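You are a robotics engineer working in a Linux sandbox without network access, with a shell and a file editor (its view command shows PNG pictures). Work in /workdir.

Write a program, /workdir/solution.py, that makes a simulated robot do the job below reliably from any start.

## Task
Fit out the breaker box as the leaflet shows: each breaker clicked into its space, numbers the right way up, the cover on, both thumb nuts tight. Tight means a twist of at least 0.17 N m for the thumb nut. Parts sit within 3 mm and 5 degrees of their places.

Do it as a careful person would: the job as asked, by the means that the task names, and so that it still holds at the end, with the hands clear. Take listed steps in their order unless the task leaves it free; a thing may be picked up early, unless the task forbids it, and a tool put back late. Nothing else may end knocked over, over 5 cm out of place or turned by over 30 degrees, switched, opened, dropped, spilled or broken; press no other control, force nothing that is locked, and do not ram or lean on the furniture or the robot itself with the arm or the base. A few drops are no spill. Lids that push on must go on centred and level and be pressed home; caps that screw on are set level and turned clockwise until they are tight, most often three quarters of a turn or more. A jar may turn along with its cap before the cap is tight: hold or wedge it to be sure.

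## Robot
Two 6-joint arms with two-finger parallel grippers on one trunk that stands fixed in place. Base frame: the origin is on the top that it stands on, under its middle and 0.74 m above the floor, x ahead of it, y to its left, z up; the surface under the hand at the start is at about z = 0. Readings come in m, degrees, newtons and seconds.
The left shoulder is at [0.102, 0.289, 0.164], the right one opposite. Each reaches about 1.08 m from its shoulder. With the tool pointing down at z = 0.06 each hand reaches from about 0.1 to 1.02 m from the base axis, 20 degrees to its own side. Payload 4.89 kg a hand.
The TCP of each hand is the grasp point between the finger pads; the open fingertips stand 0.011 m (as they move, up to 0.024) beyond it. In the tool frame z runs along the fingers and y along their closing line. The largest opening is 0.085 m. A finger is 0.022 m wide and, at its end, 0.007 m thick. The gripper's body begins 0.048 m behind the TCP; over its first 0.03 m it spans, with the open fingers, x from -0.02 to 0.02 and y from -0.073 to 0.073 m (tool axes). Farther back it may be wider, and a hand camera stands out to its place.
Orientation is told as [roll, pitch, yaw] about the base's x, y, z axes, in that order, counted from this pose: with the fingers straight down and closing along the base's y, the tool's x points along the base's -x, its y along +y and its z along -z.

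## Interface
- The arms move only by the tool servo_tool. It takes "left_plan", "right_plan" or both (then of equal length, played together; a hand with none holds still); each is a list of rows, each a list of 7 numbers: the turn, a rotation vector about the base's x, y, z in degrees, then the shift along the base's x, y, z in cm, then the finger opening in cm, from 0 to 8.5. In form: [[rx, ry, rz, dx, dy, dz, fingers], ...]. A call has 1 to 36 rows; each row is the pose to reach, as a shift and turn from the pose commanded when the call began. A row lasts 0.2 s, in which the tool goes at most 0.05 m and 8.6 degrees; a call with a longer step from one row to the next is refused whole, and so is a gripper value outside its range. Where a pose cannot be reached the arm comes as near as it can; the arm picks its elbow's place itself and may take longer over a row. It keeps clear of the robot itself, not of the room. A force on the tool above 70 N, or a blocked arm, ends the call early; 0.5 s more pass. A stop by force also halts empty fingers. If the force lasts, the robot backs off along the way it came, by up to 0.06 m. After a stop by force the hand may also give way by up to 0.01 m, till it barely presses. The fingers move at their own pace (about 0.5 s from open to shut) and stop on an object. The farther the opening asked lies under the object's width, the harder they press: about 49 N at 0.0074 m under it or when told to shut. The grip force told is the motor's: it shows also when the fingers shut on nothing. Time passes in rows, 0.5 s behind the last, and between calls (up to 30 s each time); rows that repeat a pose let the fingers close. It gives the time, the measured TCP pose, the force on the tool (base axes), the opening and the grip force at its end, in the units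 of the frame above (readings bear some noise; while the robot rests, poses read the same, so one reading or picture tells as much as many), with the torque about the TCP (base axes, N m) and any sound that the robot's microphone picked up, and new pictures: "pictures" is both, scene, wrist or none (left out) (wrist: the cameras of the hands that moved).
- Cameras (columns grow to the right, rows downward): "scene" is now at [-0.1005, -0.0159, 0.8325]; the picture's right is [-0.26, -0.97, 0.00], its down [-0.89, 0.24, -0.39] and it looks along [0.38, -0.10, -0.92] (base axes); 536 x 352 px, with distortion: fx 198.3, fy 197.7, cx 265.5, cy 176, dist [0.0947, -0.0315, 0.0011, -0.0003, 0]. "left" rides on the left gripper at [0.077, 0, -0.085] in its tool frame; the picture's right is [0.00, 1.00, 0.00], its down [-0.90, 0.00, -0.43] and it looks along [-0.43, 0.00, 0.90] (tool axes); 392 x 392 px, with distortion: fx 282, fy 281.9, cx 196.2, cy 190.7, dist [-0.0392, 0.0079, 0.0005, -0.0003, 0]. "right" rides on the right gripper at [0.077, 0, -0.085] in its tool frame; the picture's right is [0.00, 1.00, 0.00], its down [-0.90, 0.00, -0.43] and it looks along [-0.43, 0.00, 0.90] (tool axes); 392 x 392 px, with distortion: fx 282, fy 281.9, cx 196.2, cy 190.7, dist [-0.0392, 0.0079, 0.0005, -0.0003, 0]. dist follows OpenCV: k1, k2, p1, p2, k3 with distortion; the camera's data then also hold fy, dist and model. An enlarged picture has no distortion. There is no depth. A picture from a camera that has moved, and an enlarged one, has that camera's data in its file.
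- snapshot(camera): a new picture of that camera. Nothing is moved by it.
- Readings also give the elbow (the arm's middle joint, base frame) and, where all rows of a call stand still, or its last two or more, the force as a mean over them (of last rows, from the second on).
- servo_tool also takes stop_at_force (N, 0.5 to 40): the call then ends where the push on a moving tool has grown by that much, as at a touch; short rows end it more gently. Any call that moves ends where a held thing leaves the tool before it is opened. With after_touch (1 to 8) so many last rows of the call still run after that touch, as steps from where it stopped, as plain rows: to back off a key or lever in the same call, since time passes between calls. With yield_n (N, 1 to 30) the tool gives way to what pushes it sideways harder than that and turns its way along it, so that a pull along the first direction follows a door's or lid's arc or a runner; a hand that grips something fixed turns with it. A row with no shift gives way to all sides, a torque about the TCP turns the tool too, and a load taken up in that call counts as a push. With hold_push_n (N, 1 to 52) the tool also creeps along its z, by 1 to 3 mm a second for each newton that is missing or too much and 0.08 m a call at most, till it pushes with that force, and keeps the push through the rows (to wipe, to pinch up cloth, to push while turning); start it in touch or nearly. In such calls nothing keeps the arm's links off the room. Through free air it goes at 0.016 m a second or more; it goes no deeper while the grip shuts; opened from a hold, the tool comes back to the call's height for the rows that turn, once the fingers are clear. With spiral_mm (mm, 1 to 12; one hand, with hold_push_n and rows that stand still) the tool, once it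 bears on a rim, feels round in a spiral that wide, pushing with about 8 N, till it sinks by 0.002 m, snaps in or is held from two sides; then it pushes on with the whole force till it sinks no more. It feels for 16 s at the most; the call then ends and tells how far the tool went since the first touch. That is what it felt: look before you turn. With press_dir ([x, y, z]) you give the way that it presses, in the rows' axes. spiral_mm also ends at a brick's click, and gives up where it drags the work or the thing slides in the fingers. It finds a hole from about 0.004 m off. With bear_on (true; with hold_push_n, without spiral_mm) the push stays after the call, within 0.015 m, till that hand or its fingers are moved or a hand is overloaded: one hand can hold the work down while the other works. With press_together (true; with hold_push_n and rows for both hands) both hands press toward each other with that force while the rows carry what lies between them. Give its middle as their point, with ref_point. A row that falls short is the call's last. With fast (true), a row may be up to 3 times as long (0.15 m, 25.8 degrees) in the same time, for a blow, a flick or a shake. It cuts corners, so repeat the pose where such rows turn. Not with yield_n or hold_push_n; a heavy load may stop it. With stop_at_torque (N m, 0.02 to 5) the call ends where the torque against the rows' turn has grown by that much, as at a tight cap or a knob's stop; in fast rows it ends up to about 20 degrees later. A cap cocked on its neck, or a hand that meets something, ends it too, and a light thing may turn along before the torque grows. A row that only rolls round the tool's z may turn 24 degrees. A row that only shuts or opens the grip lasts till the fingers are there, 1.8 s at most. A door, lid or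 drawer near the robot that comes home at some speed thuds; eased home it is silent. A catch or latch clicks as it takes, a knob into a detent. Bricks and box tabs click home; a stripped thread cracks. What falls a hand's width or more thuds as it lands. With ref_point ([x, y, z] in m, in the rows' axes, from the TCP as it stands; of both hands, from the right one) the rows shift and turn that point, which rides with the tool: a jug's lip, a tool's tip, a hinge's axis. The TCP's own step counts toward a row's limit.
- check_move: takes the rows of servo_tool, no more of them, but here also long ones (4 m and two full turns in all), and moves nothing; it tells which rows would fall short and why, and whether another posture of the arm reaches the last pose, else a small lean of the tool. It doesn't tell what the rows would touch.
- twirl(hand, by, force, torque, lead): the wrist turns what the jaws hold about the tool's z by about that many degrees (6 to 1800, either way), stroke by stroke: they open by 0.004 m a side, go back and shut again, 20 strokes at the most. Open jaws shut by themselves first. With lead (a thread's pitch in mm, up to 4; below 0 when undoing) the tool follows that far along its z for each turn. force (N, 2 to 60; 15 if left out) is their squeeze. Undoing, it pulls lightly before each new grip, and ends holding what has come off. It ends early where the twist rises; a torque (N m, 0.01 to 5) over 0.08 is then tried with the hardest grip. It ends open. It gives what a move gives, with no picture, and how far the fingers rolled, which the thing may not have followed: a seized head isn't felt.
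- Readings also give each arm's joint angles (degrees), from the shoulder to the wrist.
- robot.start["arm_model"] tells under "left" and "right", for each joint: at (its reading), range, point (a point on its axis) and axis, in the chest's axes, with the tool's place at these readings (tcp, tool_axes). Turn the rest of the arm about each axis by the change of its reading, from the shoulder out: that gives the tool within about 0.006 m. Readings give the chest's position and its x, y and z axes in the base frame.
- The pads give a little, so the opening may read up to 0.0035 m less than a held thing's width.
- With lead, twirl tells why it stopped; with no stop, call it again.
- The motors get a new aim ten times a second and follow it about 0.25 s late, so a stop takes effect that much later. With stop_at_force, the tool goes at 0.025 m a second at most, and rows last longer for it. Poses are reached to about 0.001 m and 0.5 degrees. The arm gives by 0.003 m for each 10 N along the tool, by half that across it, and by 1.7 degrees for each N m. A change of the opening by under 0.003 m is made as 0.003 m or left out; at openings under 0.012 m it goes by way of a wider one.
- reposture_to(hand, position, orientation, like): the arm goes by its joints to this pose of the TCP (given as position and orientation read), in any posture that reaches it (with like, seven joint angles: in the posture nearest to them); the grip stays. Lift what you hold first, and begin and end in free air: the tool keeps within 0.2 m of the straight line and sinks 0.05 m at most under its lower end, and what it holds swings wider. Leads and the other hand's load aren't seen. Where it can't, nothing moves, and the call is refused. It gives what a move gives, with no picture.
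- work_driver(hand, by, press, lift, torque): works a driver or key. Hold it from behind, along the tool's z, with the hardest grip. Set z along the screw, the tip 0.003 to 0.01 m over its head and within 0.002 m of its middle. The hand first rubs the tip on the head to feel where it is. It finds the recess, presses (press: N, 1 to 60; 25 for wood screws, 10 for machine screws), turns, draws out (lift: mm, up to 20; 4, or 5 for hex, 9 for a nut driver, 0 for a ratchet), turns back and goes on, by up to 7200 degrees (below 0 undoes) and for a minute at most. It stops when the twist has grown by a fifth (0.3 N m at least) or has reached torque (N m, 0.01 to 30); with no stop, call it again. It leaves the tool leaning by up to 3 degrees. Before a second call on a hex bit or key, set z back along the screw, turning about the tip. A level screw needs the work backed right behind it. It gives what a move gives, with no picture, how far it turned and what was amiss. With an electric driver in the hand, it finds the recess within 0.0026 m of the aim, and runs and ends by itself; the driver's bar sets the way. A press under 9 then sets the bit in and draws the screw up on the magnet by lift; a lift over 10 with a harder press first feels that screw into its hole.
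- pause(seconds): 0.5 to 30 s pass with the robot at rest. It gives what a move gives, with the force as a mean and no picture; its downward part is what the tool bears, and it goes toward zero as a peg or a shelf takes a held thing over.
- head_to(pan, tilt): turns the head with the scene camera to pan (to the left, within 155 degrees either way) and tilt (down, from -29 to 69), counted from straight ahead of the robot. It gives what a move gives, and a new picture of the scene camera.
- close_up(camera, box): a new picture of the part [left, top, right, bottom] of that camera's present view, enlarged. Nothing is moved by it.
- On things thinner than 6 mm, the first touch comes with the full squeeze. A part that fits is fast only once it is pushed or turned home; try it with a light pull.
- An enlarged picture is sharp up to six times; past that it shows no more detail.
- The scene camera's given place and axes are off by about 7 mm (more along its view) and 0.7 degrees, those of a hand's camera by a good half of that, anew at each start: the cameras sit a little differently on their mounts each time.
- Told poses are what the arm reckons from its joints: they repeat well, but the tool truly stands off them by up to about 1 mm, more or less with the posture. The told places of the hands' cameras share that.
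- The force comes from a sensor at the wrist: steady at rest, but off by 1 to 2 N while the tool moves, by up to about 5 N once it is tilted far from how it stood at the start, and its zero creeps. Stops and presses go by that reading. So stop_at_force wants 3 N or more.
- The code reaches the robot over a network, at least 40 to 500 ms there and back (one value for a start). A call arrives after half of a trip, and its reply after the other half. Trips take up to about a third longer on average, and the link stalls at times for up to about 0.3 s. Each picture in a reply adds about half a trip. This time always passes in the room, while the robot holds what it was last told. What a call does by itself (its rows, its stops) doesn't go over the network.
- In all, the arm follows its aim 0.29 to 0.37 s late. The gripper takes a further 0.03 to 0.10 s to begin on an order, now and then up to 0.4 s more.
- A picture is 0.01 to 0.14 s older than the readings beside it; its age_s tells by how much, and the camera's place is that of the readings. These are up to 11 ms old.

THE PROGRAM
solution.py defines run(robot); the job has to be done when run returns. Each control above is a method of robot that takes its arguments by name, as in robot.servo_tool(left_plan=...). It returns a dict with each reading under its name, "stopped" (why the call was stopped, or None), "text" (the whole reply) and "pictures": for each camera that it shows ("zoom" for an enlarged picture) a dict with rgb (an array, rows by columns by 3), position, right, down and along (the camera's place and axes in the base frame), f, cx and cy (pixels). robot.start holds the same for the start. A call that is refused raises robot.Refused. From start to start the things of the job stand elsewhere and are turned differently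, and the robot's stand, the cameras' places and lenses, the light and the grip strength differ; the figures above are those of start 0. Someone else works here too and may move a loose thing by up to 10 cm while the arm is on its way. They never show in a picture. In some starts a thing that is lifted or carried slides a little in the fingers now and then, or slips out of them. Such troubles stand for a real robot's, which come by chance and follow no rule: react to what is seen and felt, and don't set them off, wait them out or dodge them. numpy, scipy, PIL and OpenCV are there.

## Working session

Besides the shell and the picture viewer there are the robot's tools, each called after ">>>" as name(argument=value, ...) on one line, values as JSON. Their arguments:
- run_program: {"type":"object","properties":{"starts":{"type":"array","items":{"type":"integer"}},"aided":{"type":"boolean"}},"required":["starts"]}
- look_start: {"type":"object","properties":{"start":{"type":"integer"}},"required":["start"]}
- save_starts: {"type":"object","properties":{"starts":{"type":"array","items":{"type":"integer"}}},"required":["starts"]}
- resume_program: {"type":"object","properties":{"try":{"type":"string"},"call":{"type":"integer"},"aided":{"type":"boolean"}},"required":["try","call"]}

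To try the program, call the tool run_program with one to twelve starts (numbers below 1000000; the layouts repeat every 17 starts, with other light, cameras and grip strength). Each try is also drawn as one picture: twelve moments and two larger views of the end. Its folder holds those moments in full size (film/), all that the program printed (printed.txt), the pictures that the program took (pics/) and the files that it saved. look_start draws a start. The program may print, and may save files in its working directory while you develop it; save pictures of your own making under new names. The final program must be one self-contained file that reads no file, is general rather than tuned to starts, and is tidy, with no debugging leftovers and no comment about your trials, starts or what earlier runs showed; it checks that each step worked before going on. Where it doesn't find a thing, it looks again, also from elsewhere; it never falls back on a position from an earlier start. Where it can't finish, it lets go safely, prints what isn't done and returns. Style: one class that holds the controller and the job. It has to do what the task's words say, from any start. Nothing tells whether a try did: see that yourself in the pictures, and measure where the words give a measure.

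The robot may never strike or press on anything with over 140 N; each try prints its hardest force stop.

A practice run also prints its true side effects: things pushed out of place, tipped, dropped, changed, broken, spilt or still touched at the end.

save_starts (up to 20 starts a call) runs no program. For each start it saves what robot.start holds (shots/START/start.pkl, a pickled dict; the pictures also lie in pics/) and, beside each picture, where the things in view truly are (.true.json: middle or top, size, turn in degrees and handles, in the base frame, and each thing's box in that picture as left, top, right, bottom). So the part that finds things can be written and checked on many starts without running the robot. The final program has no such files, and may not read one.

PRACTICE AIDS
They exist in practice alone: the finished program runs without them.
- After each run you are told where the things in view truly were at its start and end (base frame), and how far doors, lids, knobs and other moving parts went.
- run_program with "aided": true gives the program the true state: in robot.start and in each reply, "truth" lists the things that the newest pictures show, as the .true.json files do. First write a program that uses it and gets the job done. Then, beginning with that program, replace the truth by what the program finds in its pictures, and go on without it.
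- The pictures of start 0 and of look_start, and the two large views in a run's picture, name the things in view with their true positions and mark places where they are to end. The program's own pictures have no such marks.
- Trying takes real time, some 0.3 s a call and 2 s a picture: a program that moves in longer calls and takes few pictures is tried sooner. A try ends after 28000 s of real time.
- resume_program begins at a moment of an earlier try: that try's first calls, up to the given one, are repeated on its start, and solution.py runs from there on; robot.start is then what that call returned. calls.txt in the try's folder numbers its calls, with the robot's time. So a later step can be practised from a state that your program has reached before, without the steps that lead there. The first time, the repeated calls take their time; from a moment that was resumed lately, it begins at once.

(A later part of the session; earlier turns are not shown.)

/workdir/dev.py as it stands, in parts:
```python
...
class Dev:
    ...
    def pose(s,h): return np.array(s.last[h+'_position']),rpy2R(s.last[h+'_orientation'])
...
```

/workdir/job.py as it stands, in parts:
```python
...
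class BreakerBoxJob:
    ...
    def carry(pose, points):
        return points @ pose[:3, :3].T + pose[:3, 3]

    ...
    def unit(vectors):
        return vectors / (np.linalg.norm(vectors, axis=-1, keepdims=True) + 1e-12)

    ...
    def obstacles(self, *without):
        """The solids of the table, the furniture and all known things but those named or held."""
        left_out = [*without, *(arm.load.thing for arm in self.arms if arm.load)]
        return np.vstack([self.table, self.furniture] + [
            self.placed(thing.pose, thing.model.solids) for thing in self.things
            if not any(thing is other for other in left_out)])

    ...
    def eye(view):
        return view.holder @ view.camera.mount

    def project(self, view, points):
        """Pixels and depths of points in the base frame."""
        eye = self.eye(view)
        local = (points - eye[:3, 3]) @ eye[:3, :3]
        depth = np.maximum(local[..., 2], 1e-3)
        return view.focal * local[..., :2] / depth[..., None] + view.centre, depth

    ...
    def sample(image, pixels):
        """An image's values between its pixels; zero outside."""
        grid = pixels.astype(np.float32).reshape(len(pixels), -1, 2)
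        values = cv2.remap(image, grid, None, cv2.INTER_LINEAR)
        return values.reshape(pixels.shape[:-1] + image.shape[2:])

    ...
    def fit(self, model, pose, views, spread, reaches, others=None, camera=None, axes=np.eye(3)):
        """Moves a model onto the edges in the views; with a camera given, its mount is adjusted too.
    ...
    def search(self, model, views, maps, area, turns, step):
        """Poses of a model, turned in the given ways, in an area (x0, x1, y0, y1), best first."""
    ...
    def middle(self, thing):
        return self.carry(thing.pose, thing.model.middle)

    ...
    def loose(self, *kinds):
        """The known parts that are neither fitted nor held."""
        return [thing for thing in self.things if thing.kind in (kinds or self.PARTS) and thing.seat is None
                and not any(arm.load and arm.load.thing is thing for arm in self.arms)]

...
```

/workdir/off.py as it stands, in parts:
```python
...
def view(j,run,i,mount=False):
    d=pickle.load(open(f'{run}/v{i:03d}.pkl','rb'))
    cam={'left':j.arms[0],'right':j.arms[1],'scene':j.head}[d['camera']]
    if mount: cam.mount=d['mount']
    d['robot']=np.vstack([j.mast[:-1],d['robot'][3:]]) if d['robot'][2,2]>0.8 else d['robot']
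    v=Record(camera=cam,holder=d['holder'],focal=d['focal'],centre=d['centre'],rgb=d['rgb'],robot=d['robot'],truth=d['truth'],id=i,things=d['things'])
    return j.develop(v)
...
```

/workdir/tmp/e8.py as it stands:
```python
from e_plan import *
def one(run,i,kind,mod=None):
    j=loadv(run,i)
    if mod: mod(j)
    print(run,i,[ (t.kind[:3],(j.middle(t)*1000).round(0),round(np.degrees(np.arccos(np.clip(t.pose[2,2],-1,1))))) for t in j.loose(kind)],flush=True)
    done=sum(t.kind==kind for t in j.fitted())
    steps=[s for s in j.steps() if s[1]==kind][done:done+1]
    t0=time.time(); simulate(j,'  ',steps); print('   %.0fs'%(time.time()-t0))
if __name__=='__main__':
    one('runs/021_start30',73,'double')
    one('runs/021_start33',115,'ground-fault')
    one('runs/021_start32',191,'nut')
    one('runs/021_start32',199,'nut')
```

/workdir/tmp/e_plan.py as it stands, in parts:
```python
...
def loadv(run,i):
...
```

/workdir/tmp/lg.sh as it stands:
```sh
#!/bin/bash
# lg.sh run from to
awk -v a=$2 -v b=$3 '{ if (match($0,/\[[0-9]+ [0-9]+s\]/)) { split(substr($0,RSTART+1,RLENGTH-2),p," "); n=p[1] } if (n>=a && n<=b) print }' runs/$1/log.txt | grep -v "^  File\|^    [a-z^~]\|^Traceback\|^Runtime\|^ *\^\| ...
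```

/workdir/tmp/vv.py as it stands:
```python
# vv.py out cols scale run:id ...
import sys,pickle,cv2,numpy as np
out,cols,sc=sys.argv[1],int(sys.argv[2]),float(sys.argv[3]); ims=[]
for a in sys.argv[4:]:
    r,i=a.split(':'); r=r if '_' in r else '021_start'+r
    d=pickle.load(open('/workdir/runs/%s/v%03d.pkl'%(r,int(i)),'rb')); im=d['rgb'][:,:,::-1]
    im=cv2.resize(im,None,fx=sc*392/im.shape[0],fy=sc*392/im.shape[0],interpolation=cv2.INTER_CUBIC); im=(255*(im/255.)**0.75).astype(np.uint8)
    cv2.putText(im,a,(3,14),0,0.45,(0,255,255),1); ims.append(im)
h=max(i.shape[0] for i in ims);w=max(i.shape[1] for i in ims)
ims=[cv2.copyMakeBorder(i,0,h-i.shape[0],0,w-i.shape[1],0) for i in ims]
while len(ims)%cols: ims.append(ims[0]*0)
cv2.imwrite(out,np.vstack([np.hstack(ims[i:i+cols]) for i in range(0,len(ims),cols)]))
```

View /workdir/runs/022_start37/film.png

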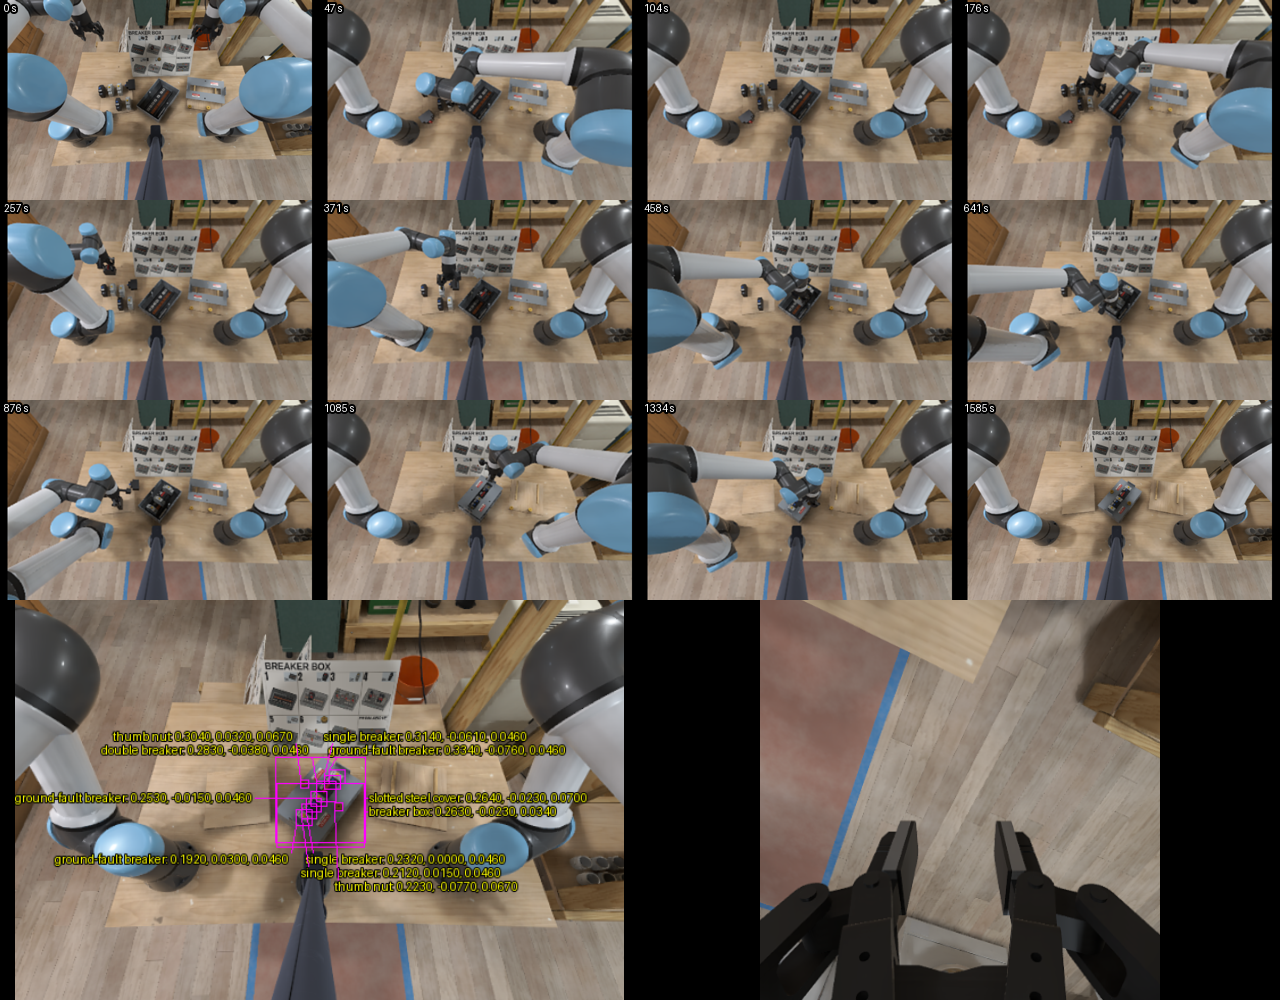

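```bash
cd /workdir; export PYTHONPATH=$PYTHONPATH:/workdir/tmp; python tmp/vv.py tmp/a.png 3 1.2 022_start37:64 022_start37:65 022_start37:66 022_start37:67 022_start37:68 022_start37:69; tmp/lg.sh 022_start37 315 400 200 | grep -v "^      \*"
```

```text
[323 788s] MISHAP the ground-fault doesn't go into its place  v 70 lost None
   load v71 0.84/71 change [-0.2, -0.0, 1.0] [0.0, 0.6, -0.0] vs ideal [1.5, -0.2, 0.3] [0.1, 1.5, 0.0] open 44.0
[333 806s] plan left ground-fault@[521.0, 357.5, 34.1] tilt 0 w44 lean 0 SEAT cpu 0.0
   refit ground-fault@[521.1, 357.9, 34.5] tilt 0 True 0.73/242 0.71/236 0.85/236 v [72, 73] moved 0.6
[337 812s] plan left ground-fault@[521.1, 357.9, 34.5] tilt 0 w44 lean 0 SEAT cpu 0.0
   hover 0.87/130 v 74
   grip v75 0.83/100 marks 109 change [0.8, 0.1, 0.1] [-0.0, -0.0, 0.0] open 44.0
   load v76 0.90/99 change [0.5, -0.1, -0.6] [0.0, 0.2, 0.0] vs ideal [1.1, 0.0, -0.5] [0.0, 0.1, 0.0] open 44.0
   box v76 0.84/370 change [-0.2, -0.1, -0.0] 0.15
   box v77 0.82/607 change [0.3, 0.0, -0.0] -0.13
[356 855s] === install single [-63.5, 0.0, 11.0] real 2233
[356 855s] plan left single@[233.1, 232.8, 42.5] tilt 0 w44 lean 0 SEAT cpu 0.0
   refit single@[233.6, 232.8, 42.6] tilt 0 True 0.83/355 0.84/355 0.75/355 v [78, 79] moved 0.5
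[360 863s] plan left single@[233.6, 232.8, 42.6] tilt 0 w44 lean 0 SEAT cpu 0.0
   hover 0.86/153 v 80
   grip v81 0.91/122 marks 117 change [-0.3, 0.1, 0.1] [0.0, -0.0, 0.0] open 44.0
   load v82 0.89/117 change [-0.1, 0.0, 0.4] [0.0, 0.3, -0.0] vs ideal [-0.9, 0.1, 0.8] [0.0, 0.0, 0.0] open 44.0
   box v82 0.73/452 change [-0.1, 0.5, 0.0] -0.08
   box v83 0.78/661 change [0.1, -0.1, 0.0] 0.0
[379 902s] === install single [38.1, 0.0, 11.0] real 2347
[379 902s] plan left single@[331.1, 349.4, 42.8] tilt 0 w44 lean 0 SEAT cpu 0.0
   refit single@[331.0, 348.5, 42.4] tilt 0 True 0.85/348 0.85/348 0.74/348 v [84, 85] moved 0.9
[383 911s] plan left single@[331.0, 348.5, 42.4] tilt 0 w44 lean 0 SEAT cpu 0.0
   hover 0.90/154 v 86
   grip v87 0.90/122 marks 119 change [-0.4, -0.1, 0.0] [-0.0, -0.0, -0.0] open 44.0
   load v88 0.96/119 change [-0.0, 0.0, 0.6] [-0.0, 0.3, -0.0] vs ideal [-0.5, -0.1, 0.7] [-0.0, 0.3, -0.0] open 44.0
   box v88 0.74/480 change [-0.5, -0.3, -0.0] -0.09
   box v89 0.75/740 change [-0.4, 0.0, 0.0] 0.09
```

View /workdir/tmp/a.png

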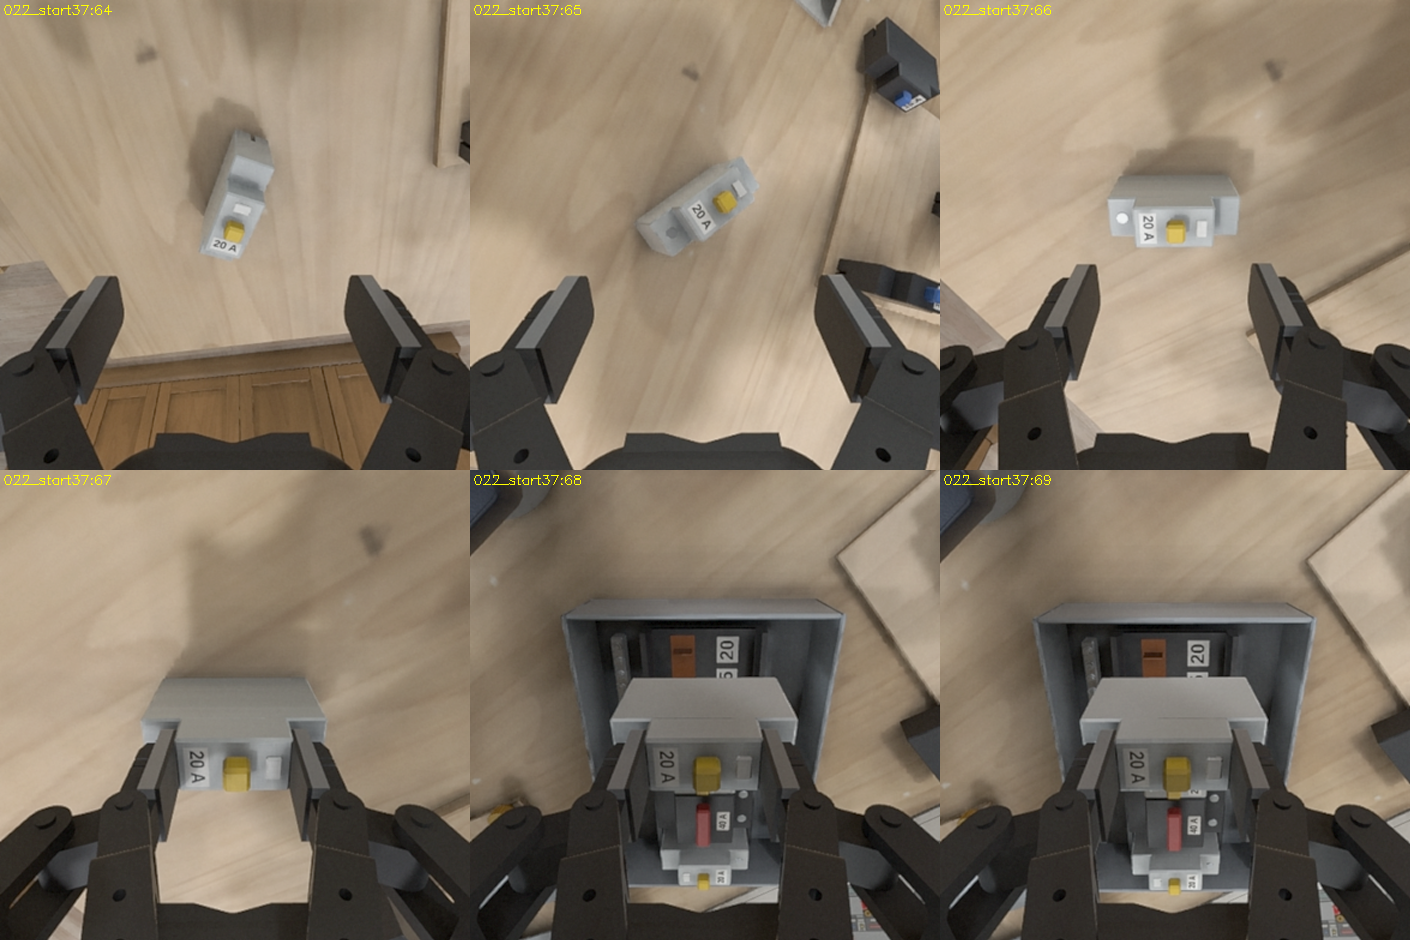

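```bash
cd /workdir; grep -c "doesn't go into" runs/0{17,20,21,22}*/log.txt | grep -v ":0"; cat > tmp/e12.py <<'E'
from e8 import *
import re
grid=np.array(list(itertools.product(np.linspace(-7.5,7.5,12),np.linspace(-17,-11,6),[60])))/1000
def printed(j,pose,views):
    tot=0
    for v in views:
        P=j.carry(pose,grid); eye=j.eye(v)[:3,3]; c=j.unit(eye-P.mean(0))@pose[:3,2]
        if c>0.4: tot+=c*j.sample(v.tone,j.project(v,P)[0])[:,0].std()
    return tot
rows=[]
for run in sorted(glob.glob(sys.argv[1])):
    for l in open(run+'/log.txt'):
        m=re.search(r"refit (ground-fault|single|double)@(\[.*?\]) tilt (\d+) True (.*) v (\[.*?\])",l)
        if not m or (m[1]!='ground-fault' and np.random.rand()<0.7): continue
        kind,c,tilt,sup,ids=m[1],np.array(eval(m[2]))/1000,int(m[3]),m[4],eval(m[5])
        if tilt>20: continue
        j=loadv(run,ids[-1]); vs=[view(j,run,i,True) for i in ids]
        ts=[t for t in j.loose(kind) if np.linalg.norm(j.middle(t)-c)<0.012]
        T=[x for v in vs for x in v.truth if kind in x['name'] and np.linalg.norm(c-x['centre'])<0.008]
        if not ts or not T: continue
        t=ts[0]; mdl=t.model; ot=j.obstacles(t)
        p,s,n=j.fit(mdl,t.pose,vs,mdl.spread,(6,5,4,3,2,1.5),ot)
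        R=[j.fit(mdl,g,vs,mdl.spread,(2,1.5,1.2),ot) for g in (p,p@mdl.twin)]
        R.sort(key=lambda r:abs((yaw(r[0])-T[0]['yaw']+180)%360-180))
        a,b=[printed(j,r[0],vs) for r in R]
        rows.append((R[0][1]-R[1][1],(a-b)/(a+b+0.2)))
        if rows[-1][0]<0.04 or rows[-1][1]<0.15: print(run[5:],ids,kind,'sup %.2f %.2f'%(R[0][1],R[1][1]),'print %.2f %.2f'%(a,b),n,flush=True)
rows=np.array(rows); print(len(rows),np.percentile(rows,[0,1,5,50],axis=0))
E
export PYTHONPATH=$PYTHONPATH:/workdir/tmp OMP_NUM_THREADS=1;  timeout 560 python tmp/e12.py 'runs/021*' > tmp/o6.txt 2>&1 & timeout 560 python tmp/e12.py 'runs/022*'; wait; cat tmp/o6.txt
```

```text
runs/022_start37/log.txt:1
022_start35 [73, 74] ground-fault sup 0.76 0.75 print 2.27 1.88 337
022_start37 [32, 33] ground-fault sup 0.81 0.74 print 0.43 1.01 255
022_start37 [34, 35] ground-fault sup 0.81 0.72 print 1.43 1.23 394
022_start37 [42, 43] ground-fault sup 0.83 0.77 print 1.79 1.32 373
022_start37 [42, 43] ground-fault sup 0.81 0.81 print 1.09 1.23 287
022_start37 [48, 49] ground-fault sup 0.81 0.72 print 1.72 1.32 295
022_start37 [64, 65] ground-fault sup 0.60 0.61 print 1.62 1.26 328
022_start37 [72, 73] ground-fault sup 0.85 0.71 print 2.04 1.70 242
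022_start38 [35, 36] ground-fault sup 0.78 0.68 print 1.89 1.72 282
022_start38 [59, 60] ground-fault sup 0.81 0.71 print 1.78 1.37 285
022_start38 [65, 66] single sup 0.82 0.73 print 1.65 1.52 364
022_start39 [21, 22] single sup 0.81 0.70 print 2.34 2.73 211
022_start39 [41, 42] ground-fault sup 0.82 0.80 print 0.49 5.35 248
022_start39 [49, 50] ground-fault sup 0.83 0.76 print 1.80 1.31 294
022_start39 [70, 71] ground-fault sup 0.85 0.75 print 1.11 1.34 357
022_start39 [76, 77] ground-fault sup 0.84 0.75 print 1.21 1.20 361
022_start40 [79, 80] ground-fault sup 0.80 0.69 print 1.99 1.58 280
022_start40 [95, 96] ground-fault sup 0.79 0.69 print 2.05 2.27 303
022_start40 [111, 112] ground-fault sup 0.75 0.66 print 1.49 1.09 303
022_start40 [124, 125] ground-fault sup 0.82 0.71 print 2.11 1.73 315
022_start41 [38, 39] ground-fault sup 0.72 0.67 print 1.32 1.14 366
022_start41 [38, 39] ground-fault sup 0.79 0.70 print 1.26 1.08 328
022_start41 [44, 45] ground-fault sup 0.80 0.69 print 1.33 1.20 319
022_start41 [55, 56] ground-fault sup 0.73 0.63 print 1.56 1.50 280
022_start42 [43, 44] ground-fault sup 0.87 0.75 print 2.65 1.94 265
022_start44 [35, 36] single sup 0.85 0.74 print 1.03 1.29 246
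022_start44 [69, 70] ground-fault sup 0.83 0.73 print 2.12 1.65 285
022_start44 [77, 78] ground-fault sup 0.80 0.73 print 1.50 1.18 320
022_start44 [103, 104] ground-fault sup 0.72 0.64 print 2.00 1.91 277
022_start47 [30, 31] ground-fault sup 0.85 0.75 print 1.35 1.56 325
022_start47 [36, 37] ground-fault sup 0.84 0.78 print 1.98 1.45 378
022_start47 [60, 61] ground-fault sup 0.79 0.67 print 2.00 1.65 285
022_start48 [19, 20] single sup 0.72 0.76 print 1.91 0.00 220
022_start48 [31, 32] ground-fault sup 0.74 0.64 print 0.76 1.24 299
022_start48 [66, 67] ground-fault sup 0.66 0.59 print 1.42 1.32 302
022_start49 [32, 33] ground-fault sup 0.83 0.74 print 0.50 1.37 208
022_start49 [32, 33] ground-fault sup 0.87 0.79 print 0.46 1.21 260
022_start49 [38, 39] ground-fault sup 0.77 0.76 print 3.17 0.72 235
022_start50 [27, 28] ground-fault sup 0.94 0.86 print 0.57 0.79 207
022_start50 [38, 39] ground-fault sup 0.77 0.67 print 1.22 1.15 322
022_start50 [38, 39] ground-fault sup 0.71 0.64 print 1.64 3.82 228
022_start50 [44, 45] ground-fault sup 0.74 0.70 print 1.29 1.07 378
022_start50 [71, 72] ground-fault sup 0.80 0.69 print 1.02 1.07 280
97 [[-0.034 -0.804]
 [-0.009 -0.436]
 [ 0.018 -0.248]
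 [ 0.099  0.185]]
021_start17 [19, 20] ground-fault sup 0.70 0.65 print 1.01 1.00 333
021_start17 [24, 25] ground-fault sup 0.79 0.66 print 1.61 1.53 257
021_start17 [34, 35] ground-fault sup 0.67 0.62 print 1.45 3.60 277
021_start17 [39, 40] ground-fault sup 0.74 0.66 print 0.96 0.98 340
021_start17 [45, 46] ground-fault sup 0.64 0.55 print 1.07 1.02 306
021_start17 [53, 54] ground-fault sup 0.68 0.64 print 1.21 1.27 351
021_start17 [53, 54] ground-fault sup 0.77 0.72 print 0.38 0.73 300
021_start17 [53, 54] ground-fault sup 0.64 0.69 print 0.73 0.83 252
021_start17 [59, 60] ground-fault sup 0.66 0.59 print 1.20 1.13 268
021_start17 [65, 66] ground-fault sup 0.63 0.57 print 1.32 1.38 286
021_start19 [38, 39] ground-fault sup 0.75 0.70 print 0.95 1.15 365
021_start19 [38, 39] ground-fault sup 0.77 0.77 print 1.06 1.21 288
021_start19 [44, 45] ground-fault sup 0.73 0.65 print 0.76 1.03 313
021_start19 [55, 56] ground-fault sup 0.68 0.58 print 1.40 1.09 283
021_start20 [30, 31] ground-fault sup 0.85 0.77 print 1.94 1.47 351
021_start20 [38, 39] ground-fault sup 0.85 0.79 print 0.40 2.53 284
021_start20 [82, 83] ground-fault sup 0.84 0.72 print 1.98 1.97 284
021_start22 [100, 101] ground-fault sup 0.77 0.73 print 1.50 1.60 322
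021_start23 [140, 141] single sup 0.79 0.70 print 1.62 1.58 245
021_start25 [19, 20] single sup 0.83 0.82 print 2.30 0.03 142
021_start25 [61, 62] ground-fault sup 0.83 0.75 print 1.79 1.32 344
021_start25 [67, 68] ground-fault sup 0.80 0.72 print 1.84 1.51 344
021_start25 [78, 79] ground-fault sup 0.85 0.71 print 1.69 1.41 316
021_start25 [91, 92] ground-fault sup 0.82 0.71 print 1.16 1.60 284
021_start28 [30, 31] ground-fault sup 0.73 0.70 print 1.28 1.28 352
021_start28 [38, 39] ground-fault sup 0.80 0.71 print 1.13 1.30 305
021_start28 [51, 52] ground-fault sup 0.78 0.68 print 1.55 1.46 305
021_start28 [78, 79] ground-fault sup 0.75 0.60 print 1.62 1.26 295
021_start28 [116, 117] single sup 0.73 0.70 print 1.65 0.25 275
021_start29 [24, 25] double sup 0.68 0.66 print 1.84 0.27 393
021_start29 [30, 31] ground-fault sup 0.77 0.67 print 0.78 1.32 304
021_start29 [30, 31] ground-fault sup 0.80 0.67 print 1.78 1.45 255
021_start29 [36, 37] ground-fault sup 0.82 0.70 print 1.56 1.25 343
021_start29 [36, 37] ground-fault sup 0.75 0.72 print 0.96 0.83 388
021_start29 [42, 43] ground-fault sup 0.78 0.73 print 1.32 1.28 351
021_start30 [26, 27] ground-fault sup 0.90 0.79 print 3.24 6.53 146
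021_start30 [31, 32] ground-fault sup 0.88 0.85 print 1.13 2.06 270
021_start31 [24, 25] ground-fault sup 0.78 0.69 print 0.66 0.58 335
021_start31 [30, 31] ground-fault sup 0.75 0.65 print 0.76 1.32 306
021_start31 [36, 37] ground-fault sup 0.77 0.66 print 1.32 1.39 300
021_start31 [62, 63] ground-fault sup 0.73 0.62 print 1.47 1.48 279
021_start32 [46, 47] ground-fault sup 0.68 0.64 print 1.55 1.21 268
021_start32 [46, 47] ground-fault sup 0.75 0.67 print 1.26 6.81 299
021_start32 [52, 53] ground-fault sup 0.70 0.62 print 1.16 0.93 332
021_start32 [52, 53] ground-fault sup 0.69 0.60 print 1.01 0.88 318
021_start32 [60, 61] ground-fault sup 0.72 0.64 print 1.24 1.10 320
021_start32 [60, 61] ground-fault sup 0.71 0.61 print 0.97 0.90 344
021_start32 [66, 67] ground-fault sup 0.73 0.70 print 1.03 1.01 396
021_start33 [53, 54] ground-fault sup 0.83 0.76 print 1.09 1.03 344
021_start33 [59, 60] ground-fault sup 0.78 0.68 print 1.26 1.11 321
021_start33 [67, 68] ground-fault sup 0.81 0.74 print 0.97 1.04 366
021_start33 [83, 84] ground-fault sup 0.80 0.70 print 2.15 1.63 284
021_start33 [91, 92] ground-fault sup 0.76 0.69 print 1.77 1.85 399
021_start33 [128, 129] ground-fault sup 0.74 0.68 print 1.53 1.39 299
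96 [[-0.053 -0.681]
 [-0.002 -0.671]
 [ 0.029 -0.269]
 [ 0.09   0.123]]
```

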